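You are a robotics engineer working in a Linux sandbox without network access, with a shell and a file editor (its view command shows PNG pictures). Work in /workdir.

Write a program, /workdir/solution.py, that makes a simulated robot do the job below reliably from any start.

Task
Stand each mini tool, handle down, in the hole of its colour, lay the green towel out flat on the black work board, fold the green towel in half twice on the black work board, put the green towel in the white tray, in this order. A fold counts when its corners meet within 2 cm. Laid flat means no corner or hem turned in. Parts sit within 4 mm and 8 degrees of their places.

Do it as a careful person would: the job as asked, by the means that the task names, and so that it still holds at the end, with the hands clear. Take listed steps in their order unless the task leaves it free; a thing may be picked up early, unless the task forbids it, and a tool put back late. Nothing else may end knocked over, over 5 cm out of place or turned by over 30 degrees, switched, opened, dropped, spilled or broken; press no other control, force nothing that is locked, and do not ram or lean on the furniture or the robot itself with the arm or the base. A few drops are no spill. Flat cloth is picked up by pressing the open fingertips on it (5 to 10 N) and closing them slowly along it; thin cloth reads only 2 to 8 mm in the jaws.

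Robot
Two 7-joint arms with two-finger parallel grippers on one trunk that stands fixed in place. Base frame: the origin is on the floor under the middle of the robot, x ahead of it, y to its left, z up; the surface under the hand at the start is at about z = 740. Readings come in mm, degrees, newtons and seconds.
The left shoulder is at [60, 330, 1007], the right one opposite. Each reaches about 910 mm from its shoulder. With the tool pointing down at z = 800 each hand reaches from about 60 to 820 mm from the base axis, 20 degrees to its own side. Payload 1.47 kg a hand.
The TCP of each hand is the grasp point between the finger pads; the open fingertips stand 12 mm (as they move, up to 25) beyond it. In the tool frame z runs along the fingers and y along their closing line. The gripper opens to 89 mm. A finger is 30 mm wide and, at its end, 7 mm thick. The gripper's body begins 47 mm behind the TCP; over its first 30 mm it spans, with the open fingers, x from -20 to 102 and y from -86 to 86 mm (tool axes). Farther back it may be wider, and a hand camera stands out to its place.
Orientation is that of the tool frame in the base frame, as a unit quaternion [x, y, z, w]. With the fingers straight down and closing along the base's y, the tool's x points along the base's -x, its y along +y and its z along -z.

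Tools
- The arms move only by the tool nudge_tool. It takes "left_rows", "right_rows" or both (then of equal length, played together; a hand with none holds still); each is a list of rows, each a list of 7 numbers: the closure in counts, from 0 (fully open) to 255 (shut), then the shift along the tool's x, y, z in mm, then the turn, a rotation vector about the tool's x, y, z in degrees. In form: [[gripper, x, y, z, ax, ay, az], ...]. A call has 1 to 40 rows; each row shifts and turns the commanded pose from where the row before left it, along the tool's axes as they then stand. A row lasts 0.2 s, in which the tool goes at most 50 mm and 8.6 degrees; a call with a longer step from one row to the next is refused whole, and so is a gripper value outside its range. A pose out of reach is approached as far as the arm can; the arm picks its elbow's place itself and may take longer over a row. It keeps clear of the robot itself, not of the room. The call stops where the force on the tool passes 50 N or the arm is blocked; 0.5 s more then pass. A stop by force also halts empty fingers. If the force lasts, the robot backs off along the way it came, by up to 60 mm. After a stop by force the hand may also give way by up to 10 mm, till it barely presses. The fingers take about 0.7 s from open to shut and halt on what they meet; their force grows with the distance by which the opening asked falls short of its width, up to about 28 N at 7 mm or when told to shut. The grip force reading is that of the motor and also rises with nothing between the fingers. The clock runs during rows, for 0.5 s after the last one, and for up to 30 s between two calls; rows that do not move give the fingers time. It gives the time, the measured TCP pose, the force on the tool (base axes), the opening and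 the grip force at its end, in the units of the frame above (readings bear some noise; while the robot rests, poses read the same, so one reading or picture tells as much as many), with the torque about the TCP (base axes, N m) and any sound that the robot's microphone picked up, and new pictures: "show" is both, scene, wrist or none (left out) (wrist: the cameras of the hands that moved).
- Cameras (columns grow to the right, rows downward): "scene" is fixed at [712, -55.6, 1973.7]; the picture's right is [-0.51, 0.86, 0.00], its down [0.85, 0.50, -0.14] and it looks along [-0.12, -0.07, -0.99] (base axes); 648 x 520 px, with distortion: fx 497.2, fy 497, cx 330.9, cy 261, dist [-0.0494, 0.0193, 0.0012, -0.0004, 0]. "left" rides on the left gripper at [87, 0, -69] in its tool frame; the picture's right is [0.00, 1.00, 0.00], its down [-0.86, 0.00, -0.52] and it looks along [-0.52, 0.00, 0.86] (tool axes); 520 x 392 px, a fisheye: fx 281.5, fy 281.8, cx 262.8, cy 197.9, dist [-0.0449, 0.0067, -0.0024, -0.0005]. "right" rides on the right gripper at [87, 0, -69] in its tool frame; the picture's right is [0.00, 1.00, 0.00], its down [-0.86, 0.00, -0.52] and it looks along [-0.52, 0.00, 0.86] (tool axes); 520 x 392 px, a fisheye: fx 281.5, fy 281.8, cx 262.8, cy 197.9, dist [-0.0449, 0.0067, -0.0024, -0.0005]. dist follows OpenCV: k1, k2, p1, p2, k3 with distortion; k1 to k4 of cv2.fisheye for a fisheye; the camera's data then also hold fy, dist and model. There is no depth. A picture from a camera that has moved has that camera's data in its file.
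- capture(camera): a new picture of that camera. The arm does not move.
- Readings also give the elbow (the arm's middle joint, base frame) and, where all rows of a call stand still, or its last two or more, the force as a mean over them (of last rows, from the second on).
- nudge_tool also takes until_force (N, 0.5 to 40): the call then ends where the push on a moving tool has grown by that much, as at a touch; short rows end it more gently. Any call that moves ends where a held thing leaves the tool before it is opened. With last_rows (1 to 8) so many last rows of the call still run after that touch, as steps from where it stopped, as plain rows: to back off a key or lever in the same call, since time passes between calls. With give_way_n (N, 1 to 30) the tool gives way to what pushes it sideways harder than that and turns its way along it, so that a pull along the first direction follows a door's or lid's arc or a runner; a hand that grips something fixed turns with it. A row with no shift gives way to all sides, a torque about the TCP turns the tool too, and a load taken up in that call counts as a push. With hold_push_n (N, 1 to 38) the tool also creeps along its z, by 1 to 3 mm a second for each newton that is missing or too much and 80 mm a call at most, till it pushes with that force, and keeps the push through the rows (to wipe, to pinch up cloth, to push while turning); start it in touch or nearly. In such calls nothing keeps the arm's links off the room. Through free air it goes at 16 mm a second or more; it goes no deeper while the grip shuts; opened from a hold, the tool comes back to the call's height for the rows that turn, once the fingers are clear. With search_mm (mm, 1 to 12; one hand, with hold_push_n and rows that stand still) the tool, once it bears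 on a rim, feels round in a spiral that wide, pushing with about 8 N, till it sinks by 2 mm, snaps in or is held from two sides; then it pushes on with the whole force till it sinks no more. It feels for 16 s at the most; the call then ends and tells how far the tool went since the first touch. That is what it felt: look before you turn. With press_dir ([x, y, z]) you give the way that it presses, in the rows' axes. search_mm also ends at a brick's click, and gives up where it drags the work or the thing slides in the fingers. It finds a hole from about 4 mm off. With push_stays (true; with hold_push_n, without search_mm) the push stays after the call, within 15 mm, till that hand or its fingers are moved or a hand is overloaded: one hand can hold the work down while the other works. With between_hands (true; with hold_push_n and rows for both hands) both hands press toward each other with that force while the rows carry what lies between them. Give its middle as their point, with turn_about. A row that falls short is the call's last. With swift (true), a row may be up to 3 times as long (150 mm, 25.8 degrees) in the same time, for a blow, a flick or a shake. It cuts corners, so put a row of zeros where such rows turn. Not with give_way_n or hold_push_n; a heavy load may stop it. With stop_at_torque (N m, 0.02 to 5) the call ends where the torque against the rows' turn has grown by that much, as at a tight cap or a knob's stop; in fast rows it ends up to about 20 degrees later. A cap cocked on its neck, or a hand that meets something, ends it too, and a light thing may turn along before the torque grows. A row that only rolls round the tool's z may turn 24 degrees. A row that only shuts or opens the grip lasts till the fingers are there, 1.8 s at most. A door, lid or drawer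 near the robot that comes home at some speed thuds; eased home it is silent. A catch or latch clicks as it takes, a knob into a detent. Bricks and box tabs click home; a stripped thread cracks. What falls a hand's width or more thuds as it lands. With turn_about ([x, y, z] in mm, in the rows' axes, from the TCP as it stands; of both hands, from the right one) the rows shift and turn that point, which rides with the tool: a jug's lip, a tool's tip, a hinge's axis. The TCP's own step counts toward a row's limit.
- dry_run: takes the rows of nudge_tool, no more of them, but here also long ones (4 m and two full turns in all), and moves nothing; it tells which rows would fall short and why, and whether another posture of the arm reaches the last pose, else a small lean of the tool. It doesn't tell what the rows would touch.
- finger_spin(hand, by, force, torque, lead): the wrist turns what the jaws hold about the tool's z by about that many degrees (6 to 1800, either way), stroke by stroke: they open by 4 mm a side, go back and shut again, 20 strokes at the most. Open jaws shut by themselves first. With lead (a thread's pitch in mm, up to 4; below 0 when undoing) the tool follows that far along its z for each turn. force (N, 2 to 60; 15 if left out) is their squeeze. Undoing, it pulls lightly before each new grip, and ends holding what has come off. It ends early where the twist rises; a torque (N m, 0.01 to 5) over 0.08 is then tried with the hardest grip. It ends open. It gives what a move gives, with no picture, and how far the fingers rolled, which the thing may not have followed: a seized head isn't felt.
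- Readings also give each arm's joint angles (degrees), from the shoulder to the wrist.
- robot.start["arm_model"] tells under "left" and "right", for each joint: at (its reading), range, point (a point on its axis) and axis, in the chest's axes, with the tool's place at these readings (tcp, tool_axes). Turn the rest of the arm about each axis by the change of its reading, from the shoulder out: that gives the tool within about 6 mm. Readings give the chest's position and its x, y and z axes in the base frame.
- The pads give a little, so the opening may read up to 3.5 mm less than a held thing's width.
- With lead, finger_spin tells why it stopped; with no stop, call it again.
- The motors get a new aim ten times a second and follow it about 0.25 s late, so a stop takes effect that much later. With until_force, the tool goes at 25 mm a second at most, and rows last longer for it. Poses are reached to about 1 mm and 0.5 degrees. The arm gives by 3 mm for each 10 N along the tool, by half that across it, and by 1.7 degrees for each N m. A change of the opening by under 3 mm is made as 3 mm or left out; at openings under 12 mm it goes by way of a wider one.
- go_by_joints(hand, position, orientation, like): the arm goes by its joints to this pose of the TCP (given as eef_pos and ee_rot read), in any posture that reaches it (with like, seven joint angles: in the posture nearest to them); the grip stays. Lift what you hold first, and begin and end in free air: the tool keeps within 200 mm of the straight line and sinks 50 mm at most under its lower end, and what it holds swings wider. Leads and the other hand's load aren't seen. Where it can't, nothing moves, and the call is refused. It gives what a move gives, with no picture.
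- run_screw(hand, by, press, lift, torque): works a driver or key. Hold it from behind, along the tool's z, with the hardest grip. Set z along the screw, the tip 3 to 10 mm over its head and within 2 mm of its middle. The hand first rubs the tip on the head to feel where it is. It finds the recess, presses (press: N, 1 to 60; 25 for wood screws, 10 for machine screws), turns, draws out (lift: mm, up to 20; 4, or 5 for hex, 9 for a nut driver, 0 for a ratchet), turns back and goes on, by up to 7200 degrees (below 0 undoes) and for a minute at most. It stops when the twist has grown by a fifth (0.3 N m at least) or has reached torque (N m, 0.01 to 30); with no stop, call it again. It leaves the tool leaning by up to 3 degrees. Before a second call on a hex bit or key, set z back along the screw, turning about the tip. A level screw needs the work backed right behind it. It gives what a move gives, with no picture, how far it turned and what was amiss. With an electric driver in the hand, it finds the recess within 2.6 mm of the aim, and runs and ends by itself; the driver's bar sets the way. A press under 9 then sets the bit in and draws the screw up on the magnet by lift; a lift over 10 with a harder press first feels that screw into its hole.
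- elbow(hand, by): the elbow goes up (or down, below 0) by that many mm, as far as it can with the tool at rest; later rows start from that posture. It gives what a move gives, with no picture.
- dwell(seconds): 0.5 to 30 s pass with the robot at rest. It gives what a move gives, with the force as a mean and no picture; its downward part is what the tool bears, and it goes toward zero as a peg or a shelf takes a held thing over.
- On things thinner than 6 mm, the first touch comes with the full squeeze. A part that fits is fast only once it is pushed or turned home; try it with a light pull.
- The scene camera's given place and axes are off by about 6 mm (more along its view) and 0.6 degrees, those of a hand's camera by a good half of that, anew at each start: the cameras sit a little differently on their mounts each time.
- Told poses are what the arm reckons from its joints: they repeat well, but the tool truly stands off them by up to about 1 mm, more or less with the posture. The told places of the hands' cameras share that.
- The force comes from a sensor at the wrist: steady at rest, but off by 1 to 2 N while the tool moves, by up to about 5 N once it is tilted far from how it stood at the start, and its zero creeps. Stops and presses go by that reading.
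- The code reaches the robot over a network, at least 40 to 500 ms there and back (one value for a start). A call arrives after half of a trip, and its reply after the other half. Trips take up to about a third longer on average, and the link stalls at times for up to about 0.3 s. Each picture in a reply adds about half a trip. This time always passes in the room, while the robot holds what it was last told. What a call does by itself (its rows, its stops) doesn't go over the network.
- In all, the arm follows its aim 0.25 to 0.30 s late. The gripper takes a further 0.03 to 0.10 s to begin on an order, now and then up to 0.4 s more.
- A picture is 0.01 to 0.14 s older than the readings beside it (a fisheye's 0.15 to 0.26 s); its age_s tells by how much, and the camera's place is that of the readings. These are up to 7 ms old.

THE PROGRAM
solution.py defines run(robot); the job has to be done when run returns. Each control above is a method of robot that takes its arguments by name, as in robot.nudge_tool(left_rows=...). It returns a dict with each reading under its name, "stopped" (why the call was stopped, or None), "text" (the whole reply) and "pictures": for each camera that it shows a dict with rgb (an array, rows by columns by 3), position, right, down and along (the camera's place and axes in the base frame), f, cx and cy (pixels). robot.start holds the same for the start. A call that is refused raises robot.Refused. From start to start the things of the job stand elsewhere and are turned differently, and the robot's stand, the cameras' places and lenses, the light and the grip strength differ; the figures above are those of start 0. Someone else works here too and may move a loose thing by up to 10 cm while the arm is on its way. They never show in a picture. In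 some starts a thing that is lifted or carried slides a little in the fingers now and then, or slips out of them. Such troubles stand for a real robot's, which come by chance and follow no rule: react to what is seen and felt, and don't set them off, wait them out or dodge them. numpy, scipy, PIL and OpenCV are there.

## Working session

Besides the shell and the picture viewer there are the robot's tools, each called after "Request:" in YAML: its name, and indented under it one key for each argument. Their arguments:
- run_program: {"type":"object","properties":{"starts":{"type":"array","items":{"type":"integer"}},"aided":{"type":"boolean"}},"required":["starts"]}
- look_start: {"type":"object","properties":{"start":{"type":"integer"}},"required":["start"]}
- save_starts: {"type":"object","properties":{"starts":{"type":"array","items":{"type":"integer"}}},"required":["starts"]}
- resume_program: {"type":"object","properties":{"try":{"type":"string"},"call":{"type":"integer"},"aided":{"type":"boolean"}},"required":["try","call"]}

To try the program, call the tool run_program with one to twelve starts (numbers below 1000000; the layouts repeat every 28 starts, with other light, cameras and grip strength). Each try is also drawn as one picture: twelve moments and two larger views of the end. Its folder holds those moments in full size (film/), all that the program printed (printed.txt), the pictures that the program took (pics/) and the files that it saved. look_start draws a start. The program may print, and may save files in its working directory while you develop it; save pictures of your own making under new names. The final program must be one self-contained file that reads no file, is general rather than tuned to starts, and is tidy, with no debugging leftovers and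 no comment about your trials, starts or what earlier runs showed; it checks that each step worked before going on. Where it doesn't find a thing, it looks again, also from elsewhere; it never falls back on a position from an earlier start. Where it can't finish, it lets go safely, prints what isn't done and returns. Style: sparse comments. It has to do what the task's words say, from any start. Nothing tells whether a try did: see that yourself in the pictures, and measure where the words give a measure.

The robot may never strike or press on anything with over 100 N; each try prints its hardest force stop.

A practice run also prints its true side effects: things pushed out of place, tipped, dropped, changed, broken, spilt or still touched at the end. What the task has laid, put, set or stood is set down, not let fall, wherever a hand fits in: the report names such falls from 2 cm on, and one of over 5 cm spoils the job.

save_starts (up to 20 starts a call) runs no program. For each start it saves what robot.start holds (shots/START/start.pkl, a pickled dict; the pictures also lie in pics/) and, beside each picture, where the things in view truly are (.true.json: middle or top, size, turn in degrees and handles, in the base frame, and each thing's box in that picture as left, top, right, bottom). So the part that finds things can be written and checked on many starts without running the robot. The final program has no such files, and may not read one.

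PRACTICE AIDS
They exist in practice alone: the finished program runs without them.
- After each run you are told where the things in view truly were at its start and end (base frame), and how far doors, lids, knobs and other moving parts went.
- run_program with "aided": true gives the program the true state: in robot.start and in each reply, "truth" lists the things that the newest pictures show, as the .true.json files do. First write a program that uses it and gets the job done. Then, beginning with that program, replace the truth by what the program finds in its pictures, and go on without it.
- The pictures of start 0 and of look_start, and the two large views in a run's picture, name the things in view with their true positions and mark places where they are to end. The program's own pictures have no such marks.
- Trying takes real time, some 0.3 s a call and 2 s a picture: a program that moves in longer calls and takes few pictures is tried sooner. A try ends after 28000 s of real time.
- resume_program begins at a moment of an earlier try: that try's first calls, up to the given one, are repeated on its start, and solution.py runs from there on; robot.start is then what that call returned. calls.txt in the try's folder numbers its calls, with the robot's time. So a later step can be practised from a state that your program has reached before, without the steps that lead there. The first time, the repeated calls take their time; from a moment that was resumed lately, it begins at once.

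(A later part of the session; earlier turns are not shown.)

```bash
cd /workdir/src; cat see_tools.py; cat core.py
```

```text
BOARD = 749.0
BLOCK_TOP, BLOCK_HALF = BOARD + 40, np.array([134.0, 38.0])
HOLES = np.array([[-112 + 32 * k, 16 if k % 2 else -16, 0] for k in range(8)], float)
HOLE_DEPTH, RING_RADIUS = 32, 14.5
HANDLE_LENGTH, HANDLE_RADIUS = 80, 7


def tint(rgb):
    rgb = np.asarray(rgb, np.float32) + 2
    return rgb / rgb.sum(-1, keepdims=True)


def tint_gap(rgb, colour, pale):
    """Distance in tint to `colour`, which sheen may bleach and shade may deepen."""
    seen, wanted = tint(rgb) - 1 / 3, tint(colour) - 1 / 3
    strength = np.clip(seen @ wanted / (wanted @ wanted + 1e-9), pale, 1.6)
    return np.linalg.norm(seen - strength[..., None] * wanted, axis=-1)


def peaks(score, size, count):
    rows, cols = np.nonzero(score == cv2.dilate(score, np.ones((size, size), np.uint8)))
    order = np.argsort(-score[rows, cols])[:count]
    return np.column_stack([cols, rows])[order]


def trace_ring(cam, centre):
    """The ring's exact centre, the share of its rim that is seen, and its colour."""
    angles, radii = np.arange(36) * math.pi / 18, np.arange(11, 18.1, 0.25)
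    out = np.column_stack([np.cos(angles), np.sin(angles), 0 * angles])
    for _ in range(3):
        rays = cam.sample(centre + out[:, None] * radii[:, None]).astype(np.float32)
        edge = np.linalg.norm(np.gradient(cv2.GaussianBlur(rays, (7, 1), 0), axis=1), axis=-1)
        miss = radii[edge.argmax(1)] - RING_RADIUS
        shift = np.zeros(3)
        for tolerance in (3, 1.5, 1):
            good = (abs(miss - out @ shift) < tolerance) & (edge.max(1) > 1)
            shift = np.linalg.solve(out[good].T @ out[good] + 0.2 * np.eye(3), out[good].T @ miss[good])
        centre = centre + shift
    return centre, good.mean(), np.median(rays[good, 3], axis=0) if good.any() else np.zeros(3)


def ring_colour(cam, centre):
    out = np.array([turn(Z, angle) @ X for angle in range(0, 360, 10)])
    return np.median(cam.sample(centre + out[:, None] * 11.75).reshape(-1, 3).astype(np.float32), axis=0)


def find_rings(cam, around, half):
    grid = Grid(at_height(around, BLOCK_TOP), half, half, 1.5)
    image = np.sqrt(cam.sample(grid.points).astype(np.float32))
    gx, gy = cv2.Sobel(image, -1, 1, 0), cv2.Sobel(image, -1, 0, 1)
    xx, yy, xy = (gx * gx).sum(-1), (gy * gy).sum(-1), (gx * gy).sum(-1)
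    y, x = np.mgrid[-12:13, -12:13] * grid.step
    r, angle = np.hypot(x, y), np.arctan2(y, x)
    rims = np.exp(-(r - RING_RADIUS) ** 2 / 2) + np.exp(-(r - 8.5) ** 2 / 2)
    score = (cv2.filter2D((xx - yy) / (xx + yy + 20), -1, rims * np.cos(2 * angle))
             + cv2.filter2D(2 * xy / (xx + yy + 20), -1, rims * np.sin(2 * angle)))
    rings = [trace_ring(cam, grid.point(cell)) for cell in peaks(score, 13, 16)]
    return [(centre, colour) for centre, share, colour in rings if share > 0.6]


def fit_pose(model, seen):
    a, b = model - model.mean(0), seen - seen.mean(0)
    R = turn(Z, math.degrees(math.atan2(np.cross(a, b)[:, 2].sum(), (a * b).sum())))
    return seen.mean(0) - R @ model.mean(0), R


class Block:
    def __init__(self, centre, R, rings):
        self.centre, self.R, self.rings = centre, R, rings
        self.holes = centre + HOLES @ R.T

    def clearance(self, point):
        return float((abs((point - self.centre) @ self.R)[:2] - BLOCK_HALF).max())


def find_block(cam, around, half, colours=None):
    """The block that fits most rings; with `colours`, only rings of the hole's colour count."""
    rings = find_rings(cam, around, half)
    if len(rings) < 3:
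        return None
    centres = np.array([centre for centre, _ in rings])
    fits = np.ones((8, len(rings)), bool)
    if colours is not None:
        gaps = np.array([tint_gap([colour for _, colour in rings], c, 0.4) for c in colours])
        fits = gaps < gaps.min(0) + 0.03
    best = {}
    for i, j in itertools.combinations(range(len(rings)), 2):
        apart = norm(centres[i] - centres[j])
        for k, m in itertools.permutations(range(8), 2):
            if fits[k, i] and fits[m, j] and abs(norm(HOLES[k] - HOLES[m]) - apart) < 2 + apart / 30:
                centre, R = fit_pose(HOLES[[k, m]], centres[[i, j]])
                if colours is not None or R[0, 0] > 0:
                    near = np.linalg.norm((centre + HOLES @ R.T)[:, None] - centres, axis=-1) < 5
                    best = max(best, dict(zip(*np.nonzero(near & fits))), key=len)
    if len(best) < (7 if colours is None else 3):
        return None
    return Block(*fit_pose(HOLES[list(best)], centres[list(best.values())]), {k: rings[i] for k, i in best.items()})


def calibrate(views):
    """Mount errors that make all (hand, camera, block) views agree, and the block they then show."""
    marks = [(HANDS.index(h), cam, HOLES[list(block.rings)], cam.project([c for c, _ in block.rings.values()]))
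             for h, cam, block in views]
    spread = np.tile([3, 3, 3, 0.4, 0.4, 0.4], 2)

    def misses(x):
        centre, R = x[12:15], turn(Z, x[15])
        seen = [cam.corrected(x[6 * k:6 * k + 6]).on_level(pixels, centre[2]) - centre - holes @ R.T
                for k, cam, holes, pixels in marks]
        return np.r_[np.concatenate(seen)[:, :2].ravel(), x[:12] / spread, centre[2] - BLOCK_TOP]

    first = views[0][2]
    x = least_squares(misses, np.r_[np.zeros(12), first.centre, heading(first.R[:, 0])], loss="soft_l1").x
    return dict(zip(HANDS, (x[:6], x[6:12]))), Block(at_height(x[12:14], BLOCK_TOP), turn(Z, x[15]), first.rings)


def handle_likeness(image, colours, k, slack):
    gaps = np.array([tint_gap(image, c, 0.95) for c in colours])
    light = image.astype(np.float32).max(-1)
    least = 0.5 if np.ptp(tint(colours[k])) < 0.1 else 0.25
    bright = np.clip((light / colours[k].max() - least) / 0.1 + 0.5, 0, 1)
    return (bright * np.clip(2 - gaps[k] / slack, 0, 1) * (gaps[k] < gaps.min(0) + 0.01)).astype(np.float32)


def find_handle(cam, colours, k, around, half, slack):
    """Middle of the lying handle of colour `k` and its direction toward the tool's head, or None."""
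    grid = Grid(at_height(around, BOARD + HANDLE_RADIUS), half, half, 2)
    like, seen = handle_likeness(cam.sample(grid.points), colours, k, slack), cam.sees(grid.points)
    like, unknown = like * seen, np.maximum(like, ~seen)
    y, x = np.mgrid[-25:26, -25:26] * grid.step
    best = (0, None, None)
    for angle in np.radians(np.arange(0, 180, 7.5)):
        along, across = abs(y * math.cos(angle) + x * math.sin(angle)), abs(x * math.cos(angle) - y * math.sin(angle))
        bar, beside = (along < 40) & (across < 5.5), (along < 40) & (abs(across - 13) < 3)
        beyond = (abs(along - 47) < 3) & (across < 5.5)
        scores = (cv2.filter2D(like, -1, bar / bar.sum() - 0.4 * beyond / beyond.sum())
                  - cv2.filter2D(unknown, -1, 1.5 * beside / beside.sum()))
        _, score, _, cell = cv2.minMaxLoc(scores)
        if score > best[0]:
            best = (score, grid.point(cell), grid.u * math.cos(angle) + grid.v * math.sin(angle))
    score, middle, axis = best
    if score < 0.45:
        return None
    for _ in range(3):
        patch = Grid(middle, 70, 11, 1, axis)
        like = handle_likeness(cam.sample(patch.points), colours, k, slack)
        full = np.clip(like.sum(1) / 12, 1e-3, 1)
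        first = int(np.convolve(full, np.ones(HANDLE_LENGTH + 6), "valid").argmax())
        rows = np.arange(first, first + HANDLE_LENGTH + 6)
        sides = (like[rows] @ np.arange(23)) / (like[rows].sum(1) + 1e-6)
        centre = np.average(rows, weights=full[rows])
        slope, offset = np.polyfit(rows - centre, sides, 1, w=full[rows])
        middle, axis = patch.point([offset, centre]), unit(patch.u + slope * patch.v)
    if full[rows].sum() < 0.75 * HANDLE_LENGTH:
        return None
    points = Grid(middle, 66, 19, 1, axis).points
    image = np.sqrt(cam.sample(points).astype(np.float32))
    left, right = image[:, :3].mean(1, keepdims=True), image[:, -3:].mean(1, keepdims=True)
    neck = (np.minimum(abs(image - left).sum(-1), abs(image - right).sum(-1)) * cam.sees(points))[:, 13:-13].max(1)
    return middle, axis if np.median(neck[-21:]) > np.median(neck[:21]) else -axis


def handle_in_place(cam, middle, axis):
    """Whether both ends of a gripped handle look like its middle."""
    def colour(offset):
        return np.median(cam.sample(Grid(middle + axis * offset + Z * 4, 2, 3, 1, axis).points).reshape(-1, 3), axis=0)

    inner = colour(0)
    return all(tint_gap(end, inner, 0.6) < 0.06 and end.max() > inner.max() / 2 for end in (colour(-30), colour(32)))
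import copy
import itertools
import math

import cv2
import numpy as np
from scipy.optimize import least_squares
from scipy.spatial.transform import Rotation

X, Y, Z = np.eye(3)
HANDS = ("left", "right")
FULL_OPEN = 88.7
CAMERA, CAMERA_TILT = np.array([87.0, 0, -69]), 31
UPRIGHT = (0, 10, 0, 90, 0, 80)
CRUISE = 990
ELBOW_BEND = 44  # a straighter elbow can tip over to its other side


class Trouble(Exception):
    pass


def unit(v):
    v = np.asarray(v, float)
    return v / (np.linalg.norm(v) + 1e-12)


def norm(v):
    return float(np.linalg.norm(v))


def flat(v):
    return np.array([v[0], v[1], 0.0])


def at_height(p, z):
    return np.array([p[0], p[1], float(z)])


def heading(v):
    return math.degrees(math.atan2(v[1], v[0]))


def turn(axis, degrees):
    x, y, z = unit(axis)
    k = np.array([[0, -z, y], [z, 0, -x], [-y, x, 0]])
    t = math.radians(degrees)
    return np.eye(3) + math.sin(t) * k + (1 - math.cos(t)) * k @ k


def rotvec(R):
    return Rotation.from_matrix(R).as_rotvec()


def frame(camera_side, fingers=-Z):
    """Tool orientation with the fingers along `fingers` and the camera toward `camera_side`."""
    z = unit(fingers)
    x = unit(camera_side - z * (camera_side @ z))
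    return np.column_stack([x, np.cross(z, x), z])


def finger_reach(width):
    return float(np.interp(width, [0, 12, 26, 37, 54, 72.5, 88.8], [24.8, 25.3, 25.2, 24.3, 22.3, 18.6, 12.3]))


def between(a, b, step, degrees):
    return max(1, math.ceil(norm(b[0] - a[0]) / step), math.ceil(math.degrees(norm(rotvec(a[1].T @ b[1]))) / degrees))


def blend(a, b, n):
    w = rotvec(a[1].T @ b[1])
    return [(a[0] + (b[0] - a[0]) * k / n, a[1] @ Rotation.from_rotvec(w * k / n).as_matrix()) for k in range(1, n + 1)]


class Camera:
    def __init__(self, picture, opening=None):
        self.opening = opening
        self.rgb = np.ascontiguousarray(picture["rgb"], dtype=np.uint8)
        self.pos = np.array(picture["position"], float)
        axes = np.array([picture["right"], picture["down"], picture["along"]], float).T
        self.R = Rotation.from_matrix(axes).as_matrix()
        self.f = np.array([picture["f"], picture.get("fy", picture["f"])], float)
        self.c = np.array([picture["cx"], picture["cy"]], float)
        self.k = np.array(picture.get("dist", np.zeros(5)), float)
        self.fisheye = picture.get("model") == "fisheye"

    def corrected(self, error):
        """This camera shifted (mm) and turned (degrees) along its own axes."""
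        other = copy.copy(self)
        other.pos = self.pos + self.R @ error[:3]
        other.R = self.R @ Rotation.from_rotvec(error[3:], degrees=True).as_matrix()
        return other

    def project(self, points):
        points = np.asarray(points, float)
        q = (points.reshape(-1, 3) - self.pos) @ self.R
        k = self.k
        if self.fisheye:
            r = np.hypot(q[:, 0], q[:, 1]) + 1e-9
            t = np.minimum(np.arctan2(r, q[:, 2]), 1.5)
            t2 = t * t
            uv = q[:, :2] * (t * (1 + t2 * (k[0] + t2 * (k[1] + t2 * (k[2] + t2 * k[3])))) / r)[:, None]
        else:
            x, y = np.clip(q[:, :2] / np.maximum(q[:, 2:], 1), -2, 2).T
            r = x * x + y * y
            g = 1 + r * (k[0] + r * (k[1] + r * k[4]))
            uv = np.column_stack([x * g + 2 * k[2] * x * y + k[3] * (r + 2 * x * x),
                                  y * g + k[2] * (r + 2 * y * y) + 2 * k[3] * x * y])
        return (uv * self.f + self.c).reshape(points.shape[:-1] + (2,))

    def rays(self, pixels):
        K = np.array([[self.f[0], 0, self.c[0]], [0, self.f[1], self.c[1]], [0, 0, 1]])
        undo = cv2.fisheye.undistortPoints if self.fisheye else cv2.undistortPoints
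        xy = undo(np.asarray(pixels, float).reshape(-1, 1, 2), K, self.k).reshape(-1, 2)
        d = np.column_stack([xy, np.ones(len(xy))]) @ self.R.T
        return d / np.linalg.norm(d, axis=1, keepdims=True)

    def on_level(self, pixels, z):
        d = self.rays(pixels)
        return self.pos + d * ((z - self.pos[2]) / np.minimum(d[:, 2], -1e-3))[:, None]

    def sees(self, points):
        """Whether the points fall in the picture and clear of the camera's own gripper."""
        uv = self.project(points)
        inside = ((uv > 2) & (uv < np.array(self.rgb.shape[1::-1]) - 3)).all(-1)
        if self.opening is None:
            return inside
        across, down = np.moveaxis((uv - self.c) / self.f, -1, 0)
        gap = (abs(across) < self.opening / 290 - 0.03) & (down < 0.5)
        tips = 0.14 + np.clip(1.3 * abs(abs(across) - 0.45) - 0.05, 0, 0.25) if self.opening > 80 else 0.08
        return inside & (np.hypot(across, down) < 0.97) & (gap | (down < tips))

    def sample(self, points, image=None):
        uv = self.project(points).astype(np.float32)
        return cv2.remap(self.rgb if image is None else image, uv[..., 0], uv[..., 1], cv2.INTER_LINEAR)


class Grid:
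    """Points of a level patch: rows run along `u`, columns to its left."""

    def __init__(self, centre, half_u, half_v, step, u=X):
        self.u, self.v, self.step = unit(flat(u)), unit(np.cross(Z, u)), step
        self.origin = np.asarray(centre, float) - self.u * half_u - self.v * half_v
        rows, cols = np.mgrid[:int(2 * half_u / step) + 1, :int(2 * half_v / step) + 1]
        self.points = self.point(np.stack([cols, rows], -1))

    def point(self, cell):
        cell = np.asarray(cell, float) * self.step
        return self.origin + cell[..., 1:] * self.u + cell[..., :1] * self.v


class Arm:
    def __init__(self, start, hand):
        m = start["arm_model"][hand]
        chest, axes = np.array(start["chest position"], float), np.array(start["chest axes"], float)
        self.home, self.limits = np.array(m["at"], float), np.array(m["range"], float) + [5, -5]
        self.limits[3, 0] = ELBOW_BEND
        self.points = np.array(m["point"]) @ axes + chest
        self.axes = np.array([unit(a) for a in np.array(m["axis"]) @ axes])
        self.tcp = np.array(m["tcp"]) @ axes + chest
        self.R = Rotation.from_matrix((np.array(m["tool_axes"]) @ axes).T).as_matrix()
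        self.shoulder = self.points[0]

    def forward(self, q):
        R, t = np.eye(3), np.zeros(3)
        points, axes = np.zeros((7, 3)), np.zeros((7, 3))
        for i in range(7):
            points[i], axes[i] = R @ self.points[i] + t, R @ self.axes[i]
            S = turn(axes[i], q[i] - self.home[i])
            R, t = S @ R, S @ (t - points[i]) + points[i]
        return R @ self.tcp + t, R @ self.R, points, axes

    def solve(self, q, p, R, rounds=12):
        q = np.array(q, float)
        for _ in range(rounds):
            p0, R0, points, axes = self.forward(q)
            error = np.r_[p - p0, 200 * rotvec(R @ R0.T)]
            if norm(error) < 0.5:
                break
            J = np.r_[np.cross(axes, p0 - points).T, 200 * axes.T]
            for _ in range(3):
                d = np.degrees(J.T @ np.linalg.solve(J @ J.T + 100 * np.eye(6), error))
                stuck = ((q + d < self.limits[:, 0]) & (d < 0)) | ((q + d > self.limits[:, 1]) & (d > 0))
                if not stuck.any():
                    break
                J[:, stuck] = 0
            q = np.clip(q + d * min(1, 15 / (abs(d).max() + 1e-9)), self.limits[:, 0], self.limits[:, 1])
        return q, norm(error)

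    def follow(self, q, poses):
        """Joint angles along straight moves through `poses`, and the largest miss."""
        trace, miss, last = [np.array(q, float)], 0.0, self.forward(q)[:2]
        for pose in poses:
            for p, R in blend(last, pose, between(last, pose, 40, 10)):
                q, error = self.solve(trace[-1], p, R)
                trace.append(q)
                miss = max(miss, error)
            last = pose
        return np.array(trace), miss


class Robot:
    def __init__(self, robot):
        self.api, self.state, self.pictures = robot, robot.start, {}
        self.arms = {h: Arm(robot.start, h) for h in HANDS}
        self.asked = {h: self.width(h) for h in HANDS}
        self.mount_error = {name: np.zeros(6) for name in (*HANDS, "scene")}
        self.note(robot.start)

    def note(self, reply):
        if "left_eef_pos" in reply:
            self.state = reply
        for name, picture in (reply.get("pictures") or {}).items():
            cam = Camera(picture, self.width(name) if name in HANDS else None)
            self.pictures[name] = cam.corrected(self.mount_error[name])
        return reply

    def pose(self, h):
        return np.array(self.state[h + "_eef_pos"], float), Rotation.from_quat(self.state[h + "_ee_rot"]).as_matrix()

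    def joints(self, h):
        return np.array(self.state[h + "_joint angles"], float)

    def width(self, h):
        return float(self.state[h + "_gripper_width"])

    def force(self, h):
        return np.array(self.state[h + "_contact_force"], float)

    def look(self, camera):
        self.note(self.api.capture(camera=camera))
        return self.pictures[camera]

    @staticmethod
    def row(width, shift=(0, 0, 0), spin=(0, 0, 0)):
        return [float(np.clip(255 * (1 - width / FULL_OPEN), 0, 255)), *map(float, shift), *map(float, spin)]

    def play(self, rows, show="none", **options):
        try:
            return self.note(self.api.nudge_tool(**{h + "_rows": r for h, r in rows.items()}, show=show, **options))
        except self.api.Refused as refusal:
            raise Trouble(f"a move was refused: {refusal}")

    def go(self, goals, step=45, degrees=8, width=None, look=False, **options):
        """Straight moves through each hand's poses; returns why it stopped early, or None."""
        self.asked.update(width or {})
        last = {h: self.pose(h) for h in goals}
        path = {h: [] for h in goals}
        for poses in zip(*goals.values()):
            n = max(between(last[h], pose, step, degrees) for h, pose in zip(goals, poses))
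            for h, pose in zip(goals, poses):
                path[h] += blend(last[h], pose, n)
                last[h] = pose
        if look:
            path = {h: poses + poses[-1:] * 3 for h, poses in path.items()}
        total = len(next(iter(path.values())))
        for first in range(0, total, 40):
            rows = {}
            for h in goals:
                poses = [self.pose(h)] + path[h][first:first + 40]
                rows[h] = [self.row(self.asked[h], R.T @ (q - p), np.degrees(rotvec(R.T @ S)))
                           for (p, R), (q, S) in zip(poses, poses[1:])]
            reply = self.play(rows, "wrist" if look and first + 40 >= total else "none", **options)
            if reply["stopped"]:
                return reply["stopped"]
            if any(norm(self.pose(h)[0] - path[h][:first + 40][-1][0]) > 12 for h in goals):
                return "fell short"
        return None

    def move(self, goals, **options):
        why = self.go(goals, **options)
        if why:
            raise Trouble("a move ended early: " + why)

    def shift(self, shifts, n=1, width=None, rest=0, show="none", **options):
        """Shifts from the commanded pose in `n` rows, easing the grip to `width` on the way."""
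        rows = {}
        for h, shift in shifts.items():
            begin, end = self.asked[h], self.asked[h] if width is None else width
            step = self.pose(h)[1].T @ shift / n
            rows[h] = [self.row(begin + (end - begin) * (k + 1) / n, step) for k in range(n)] + [self.row(end)] * rest
            self.asked[h] = end
        return self.play(rows, show, **options)

    def posture(self, h, pose, seed=UPRIGHT):
        """Joint angles near `seed` that reach the pose, or None."""
        arm, found = self.arms[h], []
        for roll in (-120, 0, 120):
            trace, miss = arm.follow([*seed, roll], [pose])
            if miss < 1:
                found.append(trace[-1])
        return min(found, key=lambda q: abs(q[2] - seed[2]) + abs(q[4] - seed[4]) + abs(q[6]), default=None)

    def fly(self, h, pose, seed=UPRIGHT, width=None, look=True):
        """Goes to a pose high above the work, by the joints if a straight move would end in a poor posture."""
        q = self.posture(h, pose, seed)
        if q is None:
            raise Trouble("a pose is out of reach")
        trace, miss = self.arms[h].follow(self.joints(h), [pose])
        if miss > 1 or abs(trace[-1] - q).max() > 35:
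            p, R = self.pose(h)
            if p[2] < CRUISE:
                self.go({h: [(at_height(p, CRUISE), R)]})
            try:
                self.note(self.api.go_by_joints(hand=h, position=[float(c) for c in pose[0]], like=[float(a) for a in q],
                                                orientation=Rotation.from_matrix(pose[1]).as_quat().tolist()))
            except self.api.Refused:
                print("No way by the joints; going straight.")
        self.move({h: [pose]}, width=width and {h: width}, look=look)
        return self.pictures.get(h)

    def viewpoint(self, h, target, height, side, above_centre=15):
        """A pose that shows `target` from as nearly overhead as the arm allows, the camera toward `side`."""
        back = unit(flat(self.arms[h].shoulder - target))
        for distance in range(0, 500, 30):
            eye = target + Z * height + back * distance
            R = frame(side, target - eye) @ turn(Y, CAMERA_TILT - above_centre)
            if self.posture(h, (eye - R @ CAMERA - back * 15, R)) is not None:
                return eye - R @ CAMERA, R
        raise Trouble("a place is out of sight")
```

```bash
cd /workdir/src; cat towel.py
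```

```text
PINCH_OPENING = 50
PINCH_INSET = 11  # the fingers cover the hem, else the fold's end flops over
HEM_INSETS = {"left": 18, "right": 30}
# Fingertip paths, as (distance back from the goal, height).
SWEEP = ((290, 198), (160, 156), (77, 84), (12, 22), (0, 7))
ARC_UP = ((221, 85), (181, 112), (146, 118), (106, 108))
ARC_DOWN = ((86, 95), (72, 50), (43, 22), (16, 9), (11, 9))
# The fingertip path into the tray, in lengths of the hanging towel.
TRAIL = ((0.92, 0.98), (0.68, 0.82), (0.31, 0.44), (0.02, 0.12), (-0.08, 0))
SIDES = {"left": 1, "right": -1}


def tip_pose(tip, R, opening=10):
    """The pose that puts the fingers' lowest edge at `tip`."""
    lower = R[:, 0] * 15 * np.sign(R[2, 0]) * (abs(R[2, 0]) > 0.05)
    lower = lower + R[:, 1] * (opening / 2 + 3) * np.sign(R[2, 1]) * (abs(R[2, 1]) > 0.05) * Z
    return tip - R[:, 2] * finger_reach(opening) + lower, R


def pin_pose(pin, tilt, opening):
    """The pose that puts the far finger's inner edge on `pin`, the near finger lower by `tilt`."""
    R = frame(-Y, turn(-Y, tilt) @ -Z)
    return pin - R[:, 2] * finger_reach(opening) - R[:, 1] * np.sign(R[0, 1]) * opening / 2, R


def scoop_pose(lip, tilt, opening, u=X):
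    """The pose that puts the lower pad's end on `lip`, the fingers tipped by `tilt` toward `u`."""
    R = frame(np.cross(Z, u), turn(np.cross(u, Z), tilt) @ -Z)
    return lip - R[:, 2] * finger_reach(opening) + R[:, 1] * opening / 2, R


class Towel:
    """Lays the towel out, folds it twice and puts it in the tray."""

    def __init__(self, bot, tools):
        self.bot, self.tools = bot, tools
        self.seen = self.board_edge = self.tray = self.lane = None
        self.doubted = np.zeros(3)
        self.pinch_bias = {"left": -1.0, "right": 0.0}

    @property
    def block(self):
        return self.tools.block

    def mark(self, tag):
        pass

    def look(self, around=None, height=430, z=BOARD + 2):
        if around is None:
            around = self.block.centre - Y * 235 if self.seen is None else self.seen.centre
        for offset in (0 * X, 0 * X, -Y * 150, Y * 120, -X * 150, X * 120):
            target = at_height(around + offset, BOARD)
            cam = self.bot.fly("right", self.bot.viewpoint("right", target, height, Y, 13), width=FULL_OPEN)
            seen = find_towel(cam, target, z=z, board_edge=self.board_edge)
            if seen and seen.whole:
                self.seen = seen
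                return seen
            around, height = seen.centre - offset if seen else around, min(height + 50, 470)
        raise Trouble("the towel is not in sight")

    def find_tray(self):
        around = self.seen.centre - Y * 300 if self.tray is None else self.tray[0]
        for offset in (0 * X, 0 * X, -Y * 120, Y * 120, -X * 120):
            target = at_height(around + offset, TRAY_RIM)
            cam = self.bot.fly("right", self.bot.viewpoint("right", target, 380, Y), width=FULL_OPEN)
            tray = find_tray(cam, target)
            if tray and norm(tray[0] - target) < 70:
                self.tray = tray
                return
            around = tray[0] - offset if tray else around
        raise Trouble("the tray is not in sight")

    def leaning(self, h, tips, R, toward, most=45):
        """`R` with the fingers tipped `toward` just enough to reach all `tips`, or None."""
        for lean in range(0, most + 1, 3):
            S = turn(np.cross(-Z, toward), lean) @ R
            if all(self.bot.posture(h, tip_pose(tip, S)) is not None for tip in tips):
                return S
        return None

    def bring(self, poses, opening):
        """Brings the hands, one after the other, over the given poses, and checks that the towel is still there."""
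        bot = self.bot
        for h in sorted(poses, reverse=True):
            p, R = poses[h]
            high = at_height(p, CRUISE) - Y * 90 * (h == "right" and len(poses) > 1)
            while bot.posture(h, (high, R)) is None:
                high = high + unit(flat(bot.arms[h].shoulder - high)) * 20
            bot.fly(h, (high, R), look=False)
        bot.move({h: [(p + Z * 120, R)] for h, (p, R) in poses.items()}, width=dict.fromkeys(poses, opening), look=True)
        self.mark('shown %s' % [self.seen.mismatch(bot.pictures[h]) for h in poses])
        if norm(self.seen.centre - self.doubted) > 5 and min(self.seen.mismatch(bot.pictures[h]) for h in poses) > 0.2:
            self.doubted = self.seen.centre
            raise Trouble("the towel may have been moved")

    def touch(self, poses, opening, push):
        bot = self.bot
        bot.move({h: [(p + Z * 35, R), (p + Z * 2, R)] for h, (p, R) in poses.items()}, width=dict.fromkeys(poses, opening))
        bot.shift(dict.fromkeys(poses, 0 * Z), 5, hold_push_n=push)

    def drag(self, poses, shifts):
        """Presses on the towel and draws it along."""
        self.touch(poses, 8, 4)
        n = math.ceil(max(norm(shift) for shift in shifts.values()) / 10)
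        self.bot.shift({h: flat(shift) for h, shift in shifts.items()}, n, rest=1, hold_push_n=4)
        self.bot.shift(dict.fromkeys(poses, Z * 90), 3)

    def free(self):
        """Draws the towel out from under the block while the left hand lifts that a little. False if it lay free."""
        near, far = self.look().corners[1:3]
        u = unit(far - near)
        v = np.cross(Z, u)
        hem = min(np.linspace(near, far, 80) + v * TOWEL[1], key=self.block.clearance)
        depth = -self.block.clearance(hem)
        self.mark('depth %.1f' % depth)
        if depth < -1:
            return False
        tip = (near + far) / 2 + v * 35
        tip = tip + u * np.clip((hem - tip) @ u, -120, 120)
        R = self.leaning("right", [tip + Z * 120], frame(Y), X)
        if R is None:
            raise Trouble("the towel is out of reach")
        poses = {"right": tip_pose(tip, R)}
        self.bring(poses, 8)
        self.tools.lift_block()
        try:
            self.drag(poses, {"right": -v * (depth + 18)})
        finally:
            self.tools.lower_block()
        return True

    def slide(self, centre, u):
        """Presses on the leading part of the flat towel and slides it to a new place."""
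        now = self.seen
        Rz = turn(Z, heading(u) - heading(now.u))
        poses, shifts = {}, {}
        for h in HANDS:
            side = now.v * SIDES[h] * 125
            ahead = (centre + Rz @ side - now.centre - side) @ now.u > 0
            for x in range({"left": 90, "right": 120}[h] if ahead else -110, -170, -15):
                tip = now.centre + now.u * x + side
                while self.block.clearance(tip) < 62:
                    tip = tip - now.v * 4
                goal = centre + Rz @ (tip - now.centre)
                R = self.leaning(h, [tip + Z * 120, goal + Z * 80], frame(-SIDES[h] * Y), X, most=33)
                if R is not None:
                    poses[h], shifts[h] = tip_pose(tip, R), goal - tip
                    break
        if not poses:
            raise Trouble("the towel is out of reach")
        self.bring(poses, 8)
        self.drag(poses, shifts)
        self.clear_left()
        self.look(centre)

    def clear_left(self):
        p, R = self.bot.pose("left")
        if self.block and p[1] < self.block.centre[1]:
            away = (np.array([400, self.block.centre[1] + 40, CRUISE]), frame(-Y))
            self.bot.go({"left": [(at_height(p + unit(flat(away[0] - p)) * 20, max(p[2], 935)), R), away]})
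            if norm(self.bot.pose("left")[0] - away[0]) > 40:
                park(self.bot, "left")

    def pinch_spots(self):
        seen = self.seen
        middles = {"left": seen.corners[[0, 3]].mean(0) - seen.v * PINCH_INSET,
                   "right": seen.corners[[1, 2]].mean(0) + seen.v * PINCH_INSET}
        return {h: middle + seen.u * self.pinch_bias[h] for h, middle in middles.items()}

    def is_flat(self):
        seen = self.seen
        return (abs(seen.lengths - TOWEL[0]).max() < 19 and abs(seen.widths - TOWEL[1]).max() < 18
                and seen.area > 0.94 * TOWEL.prod())

    def lay_out(self):
        self.look()
        self.board_edge = find_board_edge(self.bot.pictures["right"], self.seen.centre[1])
        if self.board_edge is None:
            raise Trouble("the work board is not in sight")
        self.find_tray()
        self.lane = min(self.block.holes[:, 1].min() - 226, self.tray[0][1] + 330)
        self.spread()

    def spread(self, wholly_on_board=True):
        """Draws the towel along until it has no ridge and lies clear of the block."""
        home = np.array([self.board_edge + TOWEL[0] / 2 + 16, self.lane, BOARD + 2])
        for _ in range(8):
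            points = self.seen.points[::5]
            overhang = self.board_edge - points[:, 0].min()
            pull = TOWEL[0] - self.seen.lengths.min() + 30
            if not self.is_flat():
                self.slide(home + X * (self.seen.centre[0] - pull - home[0]) * (overhang + pull < 130), X)
            elif (wholly_on_board and overhang > -3) or min(map(self.block.clearance, points)) < 14:
                self.slide(home, X)
            else:
                return
        raise Trouble("the towel doesn't lie flat on the board")

    def within_reach(self):
        def reached(spot, v):
            return self.block.clearance(spot) > 60 and self.bot.posture("left", tip_pose(spot + Z * 60, frame(-v))) is not None

        for _ in range(3):
            if reached(self.pinch_spots()["left"], self.seen.v):
                return
            x = self.seen.centre[0]
            while not reached(np.array([x + 12, self.lane + 133, BOARD]), Y) and x > 480:
                x -= 8
            self.slide(np.array([x, self.lane, BOARD + 2]), X)
        raise Trouble("the towel is out of reach")

    def pinch(self, spots):
        """Pinches up the top layer and lifts it a little."""
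        bot = self.bot
        poses = {h: tip_pose(tip, R, PINCH_OPENING) for h, (tip, R) in spots.items()}
        self.bring(poses, PINCH_OPENING)
        self.touch(poses, PINCH_OPENING, 7)
        self.mark('touch')
        bot.shift(dict.fromkeys(spots, X * 0.1), 8, width=0, rest=3, hold_push_n=7)
        bot.shift(dict.fromkeys(spots, Z * 22), 2, rest=1)
        self.mark('up')
        if not all(1 < bot.width(h) < 3.25 for h in spots):
            raise Trouble("the pinch is empty or bunched")

    def hangs_even(self):
        """Whether the corners of the half-lifted towel lie alike on both sides of the hands."""
        tips = {h: self.bot.pose(h)[0] for h in HANDS}
        v = unit(flat(tips["left"] - tips["right"]))
        u = np.cross(v, Z)
        for h, tip in tips.items():
            ends = {end: find_towel(self.bot.pictures[h], tip + u * end * 125 - v * SIDES[h] * 20, 75) for end in (-1, 1)}
            if all(ends.values()):
                near, far = (seen.points[np.argmax(seen.points @ (u * end + v * SIDES[h]))] - tip for end, seen in ends.items())
                self.mark('CHK %.0f %.0f' % ((near + far) @ u, (far - near) @ v))
                if abs((near + far) @ u) > 16 or abs((far - near) @ v + 3) > 11:
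                    self.pinch_bias[h] += np.clip((near + far) @ u / 8, -4, 4)
                    return False
        return True

    def first_fold(self):
        """Lifts the towel by its middle line, sweeps the hanging halves until they trail, and lays them down."""
        bot = self.bot
        self.within_reach()
        spots = {h: (tip, frame(-SIDES[h] * self.seen.v)) for h, tip in self.pinch_spots().items()}
        self.pinch(spots)
        bot.move({h: [tip_pose(tip + Z * 100, R)] for h, (tip, R) in spots.items()}, step=20, look=True)
        self.mark('half')
        if min(bot.width(h) for h in HANDS) < 1 or not self.hangs_even():
            raise Trouble("the pinch isn't on the towel's middle line")
        bot.move({h: [tip_pose(tip + Z * 205 - X * 70, R)] for h, (tip, R) in spots.items()}, step=20)
        span, paths = norm(spots["left"][0] - spots["right"][0]), {}
        for h in HANDS:
            end, R = np.array([self.board_edge + 210, self.lane - 5 + SIDES[h] * span / 2, BOARD + 1]), frame(-SIDES[h] * Y)
            S = self.leaning(h, [end + X * 22 + Z * 90], R, X)
            paths[h] = [tip_pose(end - X * back + Z * up, S if back < 200 else R) for back, up in SWEEP]
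        bot.move({h: path[:1] + path[:1] * 3 for h, path in paths.items()}, step=22)
        bot.move({h: path[1:] + path[-1:] * 3 for h, path in paths.items()}, step=18)
        self.mark('laid')
        bot.shift(dict.fromkeys(HANDS, X * 8), 2, width=32)
        bot.move({h: [(bot.pose(h)[0] + shift, bot.pose(h)[1]) for shift in ([22, 0, 10], [14, 0, 60])] for h in HANDS}, step=18)
        self.clear_left()
        self.look(np.array([self.board_edge + 125, self.lane, BOARD]), 330)

    def is_folded(self, size):
        """Whether the outline is that of the towel folded to `size`, with no layer standing out."""
        seen = self.seen
        sides = sorted((seen.lengths, seen.widths), key=np.mean)
        return (all(-30 < side.min() - wanted and side.max() - wanted < 24 for side, wanted in zip(sides, sorted(size)))
                and 0.85 < seen.area / size.prod() < 1.17)

    def twist(self, spot, moves, z=BOARD + 3):
        """Presses the right hand's open fingers on the folded towel, then shifts and turns it."""
        bot, rows = self.bot, []
        R = frame(X if sum(spin for _, spin in moves) > 30 else Y)
        pose = tip_pose(at_height(spot, z), R, FULL_OPEN)
        bot.move({"right": [(pose[0] + Z * 90, R)]}, width={"right": FULL_OPEN})
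        self.touch({"right": pose}, FULL_OPEN, 5)
        for shift, spin in moves:
            n = max(2, math.ceil(norm(flat(shift)) / 10), math.ceil(abs(spin) / 6))
            for _ in range(n):
                rows.append(bot.row(FULL_OPEN, R.T @ flat(shift) / n, (0, 0, -spin / n)))
                R = turn(Z, spin / n) @ R
        for first in range(0, len(rows), 39):
            bot.play({"right": rows[first:first + 39] + [bot.row(FULL_OPEN)]}, hold_push_n=5)
        bot.shift({"right": Z * 90}, 3)

    def to_edge(self, spin, insets, y, over, tolerance):
        """Turns the towel lengthwise, by `spin`, and slides its near side `over` the board's edge, its left side to `y`.
        Returns the points of that side which lie `insets` from its left end."""
        seen = self.seen
        width, depth = sorted((seen.widths.mean(), seen.lengths.mean()))
        goal = np.array([self.board_edge + depth / 2 - over, y - width / 2, BOARD])
        if seen.lengths.mean() < seen.widths.mean():
            pivot = np.array([self.board_edge + math.hypot(depth, width) / 2, self.lane, BOARD])
            self.twist(seen.centre, [(pivot - seen.centre, 0), (0 * Z, spin - heading(seen.u)), (goal - pivot, 0)])
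        elif norm(flat(goal - seen.centre)) > 15:
            self.twist(seen.centre, [(goal - seen.centre, -heading(seen.u))])
        for _ in range(5):
            seen = self.look(goal, 300)
            if norm(flat(seen.centre - goal)) > 35 or seen.lengths.mean() < seen.widths.mean():
                raise Trouble("the towel didn't slide along")
            edge = find_board_edge(self.bot.pictures["right"], seen.centre[1])
            if edge is None or abs(edge - self.board_edge) > 8:
                edge = self.board_edge
            spots = [seen.edge(seen.corners[0] - seen.v * inset + seen.u * 50, -seen.u) for inset in insets]
            excess = np.array([edge - over - spot[0] for spot in spots])
            self.mark('overhang %s edge %.1f' % (over - excess, edge))
            if abs(excess).max() < tolerance and abs(heading(seen.u)) < 6:
                self.board_edge = edge
                return spots
            spin = -heading(np.cross(spots[0] - spots[-1], Z) if len(spots) > 1 else seen.u)
            shift = X * (excess.mean() + np.clip(excess.mean(), -2, 2))
            self.twist(np.mean(spots, axis=0) + X * 80, [(shift, spin)])
        raise Trouble("the towel doesn't stay at the board's edge")

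    def edge_pinch(self, spots):
        """Grips both layers at the overhang: one finger pins them, the other takes their edges from below the board's top."""
        bot, height, wide = self.bot, BOARD + 2.4, 45
        pins = {h: at_height(spot + X * 34, height) for h, spot in spots.items()}
        narrow = max(pin[0] for pin in pins.values()) - self.board_edge + 3.5

        def tilt(opening):
            return math.degrees(math.asin((height - BOARD + 7.2) / (opening + 7)))

        poses = {h: pin_pose(pin, tilt(wide), wide) for h, pin in pins.items()}
        self.bring(poses, wide)
        self.touch(poses, wide, 7)
        stages = ([(tilt(w), w) for w in np.linspace(wide, narrow, 8)], [(t, narrow) for t in np.linspace(tilt(narrow), 2, 7)],
                  [(2, w) for w in (*np.linspace(narrow, 10, 4), 0)])
        for stage in stages:
            rows = {}
            for h, pin in pins.items():
                poses = [pin_pose(pin, *step) for step in stage]
                rows[h] = [bot.row(w, R.T @ (q - p), np.degrees(rotvec(R.T @ S)))
                           for (p, R), (q, S), (_, w) in zip(poses, poses[1:], stage[1:])] + [bot.row(stage[-1][1])] * 3
                bot.asked[h] = stage[-1][1]
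            bot.play(rows, hold_push_n=7)
        self.mark('shut')
        bot.shift(dict.fromkeys(pins, Z * 30), 3, rest=3)
        self.mark('up')
        if not all(2 < bot.width(h) < 4.5 for h in pins) or np.ptp([bot.pose(h)[0][2] for h in pins]) > 4.5:
            raise Trouble("the pinch doesn't hold both layers of the hem")

    def far_hem(self, expected):
        """The points of the lying far hem that the hands belong on, from their pictures."""
        far = {}
        for h, point in expected.items():
            seen = find_towel(self.bot.pictures[h], point - X * 15, 60)
            if not seen:
                return expected
            corner = seen.points[np.argmax(seen.points @ (X + Y * SIDES[h]))]
            far[h] = at_height(seen.edge(corner - Y * SIDES[h] * HEM_INSETS[h] - X * 30, X), BOARD)
        self.mark('far %s' % list(far.values()))
        return far if max(norm(far[h] - expected[h]) for h in HANDS) < 40 else expected

    def carry_hem(self, far, span, path):
        """Carries the held hem along `path` toward the far hem; returns the direction."""
        v = unit(far["left"] - far["right"])
        u, R, goals = np.cross(v, Z), frame(-v), {}
        for h, across in zip(HANDS, (0, span)):
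            end = far["left"] - v * (across + 2)
            S = self.leaning(h, [end + u * 15 + Z * 50], R, X)
            goals[h] = [tip_pose(end - u * back + Z * up, R if up > 60 else S) for back, up in path]
        self.bot.move(goals, step=7, look=True)
        return u

    def lying_length(self, u):
        """From the fold to the far hem, between the hands."""
        cam = self.bot.pictures["left"]
        line = at_height(self.bot.pose("left")[0], BOARD + 3) + u * np.arange(-170, 70)[:, None, None]
        cloth = cam.sample(line + np.cross(u, Z) * np.arange(72, 79)[:, None], green(cam.rgb))
        return int((np.median(cloth, axis=1) > 1).sum())

    def second_fold(self):
        """Takes the near hem's two layers in both hands and lays them on the far hem."""
        bot, R = self.bot, frame(-Y)
        insets = (HEM_INSETS["left"], TOWEL[0] / 2 - HEM_INSETS["right"])
        self.edge_pinch(dict(zip(HANDS, self.to_edge(-90, insets, self.block.holes[:, 1].min() - 62, 13, 2.5))))
        tips = {h: np.array([self.board_edge - 110, bot.pose(h)[0][1] + SIDES[h], BOARD]) for h in HANDS}
        span, way_back = norm(tips["left"] - tips["right"]), [(105, 35), (0, 25)]
        for _ in range(3):
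            bot.move({h: [tip_pose(tip + [x, 0, z], R) for x, z in way_back] for h, tip in tips.items()}, step=16)
            far = {h: tip + X * 272 for h, tip in tips.items()}
            self.carry_hem(far, span, ARC_UP)
            far = self.far_hem(far)
            u = self.carry_hem(far, span, ARC_DOWN)
            self.mark('laid B%d' % self.lying_length(u))
            if self.lying_length(u) > TOWEL[1] / 2:
                break
            way_back = [(205, 75), (105, 90), (0, 25)]
        bot.shift(dict.fromkeys(HANDS, u * 22), 4, width=40, rest=2)
        bot.shift(dict.fromkeys(HANDS, Z * 70 - u * 8), 6)
        bot.shift({"right": Z * 30 - Y * 90}, 2)
        self.clear_left()
        self.look((far["left"] + far["right"]) / 2 - u * 75, 300, BOARD + 4)

    def scoop(self, spot):
        """Sets the right hand's lower finger as a ramp at the board's edge, slides the towel onto it and grips all layers."""
        bot, tilt, opening = self.bot, 52, 34
        lip = np.array([self.board_edge - 12, spot[1], BOARD + 6])
        bot.fly("right", scoop_pose(at_height(lip + X * 40, CRUISE - 25), 15, opening), width=opening, look=False)
        bot.move({"right": [scoop_pose(lip + Z * up, tilt, opening) for up in (50, 0)]}, step=30)
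        for way in (-Z, X):
            bot.shift({"right": way * 18}, 14, until_force=2.5)
            lip += way * (way @ (bot.pose("right")[0] - scoop_pose(lip, tilt, opening)[0]) - 0.7)
            bot.move({"right": [scoop_pose(lip, tilt, opening)]})
        self.mark('lip %.1f %.1f' % (lip[0] - self.board_edge, lip[2] - BOARD))
        if not -7 < lip[2] - BOARD < 1 or abs(lip[0] - self.board_edge) > 5:
            raise Trouble("the finger didn't find the board's edge")
        tip = spot + X * 125 + Y * 15
        R = self.leaning("left", [tip + Z * 120], frame(-Y), -Y, most=30)
        if R is None:
            raise Trouble("the towel is out of reach")
        poses = {"left": tip_pose(at_height(tip, BOARD + 4), R)}
        self.bring(poses, 8)
        self.drag(poses, {"left": X * (lip[0] - spot[0] - 24)})
        self.mark('pushed')
        self.clear_left()
        bot.move({"right": [scoop_pose(lip + X * ahead + Z * 10, tilt, opening) for ahead in (0, 12)]}, step=4)
        bot.shift({"right": 0 * Z}, 4, width=0, rest=3)
        self.mark('shut')
        if not 3.8 < bot.width("right") < 6.5:
            self.slip_out(X)
            raise Trouble("the grip doesn't hold all four layers")

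    def slip_out(self, u):
        """Lifts the upper finger and draws the lower one out from under the towel."""
        bot, R = self.bot, self.bot.pose("right")[1]
        bot.shift({"right": R[:, 1] * 11}, 4, width=26, rest=1)
        bot.shift({"right": -u * 22}, 5)
        bot.shift({"right": -R[:, 2] * 90}, 8)

    def into_tray(self):
        """Lifts the folded towel by its open side and trails it into the tray, far end first."""
        bot, inset = self.bot, 50
        spot = self.to_edge(90, [inset], np.clip(-90, self.lane + 40, self.lane + 110), -9, 7)[0]
        self.mark('ready')
        hang = self.seen.lengths.mean() - 14
        self.find_tray()
        self.scoop(spot)
        start = np.array([self.board_edge, spot[1], BOARD])
        way = [scoop_pose(start + X * 45 + Z * 100, 25, 5), scoop_pose(start + X * hang + Z * (hang + 45), 10, 5)]
        for _ in range(3):
            centre, u = self.tray
            end = at_height(centre, TRAY_FLOOR + 8) - u * (hang / 2 - 38) + np.cross(Z, u) * (TOWEL[1] / 4 - inset)
            top = end + u * hang + Z * (hang + 35)
            lean = next((t for t in range(6, 40, 3) if bot.posture("right", scoop_pose(top, t, 5, u)) is not None), 40)
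            bot.move({"right": way + [scoop_pose(top, lean, 5, u)]}, step=20, look=True)
            tray, way = find_tray(bot.pictures["right"], centre, 260), []
            self.mark('up %s' % (tray and (tray[0] - centre)[:2],))
            if not tray or norm(tray[0] - centre) < 15:
                break
            self.tray = tray
        bot.move({"right": [scoop_pose(end + u * a * hang + Z * b * hang, lean if b > 0.6 else 25, 5, u)
                            for a, b in TRAIL]}, step=14)
        self.slip_out(u)
        self.look(centre, 330, TRAY_FLOOR + 5)
        self.settle()

    def settle(self):
        """Draws the towel off the tray's wall if it leans there."""
        for _ in range(3):
            self.tray = find_tray(self.bot.pictures["right"], self.tray[0], 260) or self.tray
            centre, u = self.tray
            offsets = (self.seen.points - centre) @ np.column_stack([u, np.cross(Z, u)])
            self.mark('room %s' % (TRAY_HALF - abs(offsets).max(0)))
            if (abs(offsets) < TRAY_HALF - 4).all():
                return
            if (abs(offsets.mean(0)) > TRAY_HALF - 60).any():
                break
            self.twist(self.seen.centre, [(centre - self.seen.centre, heading(u) - heading(self.seen.u))], TRAY_FLOOR + 6)
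            self.look(centre, 330, TRAY_FLOOR + 5)
        raise Trouble("the towel doesn't lie inside the tray")

    def let_go(self):
        """Lowers what the hands hold, opens them and takes them up."""
        bot = self.bot
        shut = [h for h in HANDS if bot.asked[h] == 0]
        if shut:
            drop = min(bot.pose(h)[0][2] for h in shut) - BOARD - 32
            bot.shift(dict.fromkeys(shut, -Z * drop), int(np.clip(drop / 5, 1, 40)), until_force=5)
            bot.shift(dict.fromkeys(shut, Z), 3, width=45, rest=2)
        low = [h for h in HANDS if bot.pose(h)[0][2] < BOARD + 110]
        if low:
            bot.shift(dict.fromkeys(low, Z * 90), 4)
        self.clear_left()

    def fold(self):
        def flatten():
            self.let_go()
            self.look()
            self.spread(wholly_on_board=False)

        attempt(self.first_fold, 4, flatten)
        if not self.is_folded(TOWEL / [2, 1]):
            raise Trouble("the first fold is uneven")
        attempt(self.second_fold, 4, lambda: self.back_off(TOWEL / [2, 1]))
        if not self.is_folded(TOWEL / 2):
            raise Trouble("the second fold is uneven")

    def put_away(self):
        attempt(self.into_tray, 4, lambda: self.back_off(TOWEL / 2))
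        if not self.is_folded(TOWEL / 2):
            raise Trouble("the towel has come unfolded in the tray")

    def back_off(self, size):
        """Lets go after a failed try and checks that the towel is fit for another."""
        self.let_go()
        self.look()
        if not self.is_folded(size) or self.seen.centre[1] < self.tray[0][1] + TRAY_HALF[1]:
            raise Trouble("the towel no longer lies folded on the board")
```

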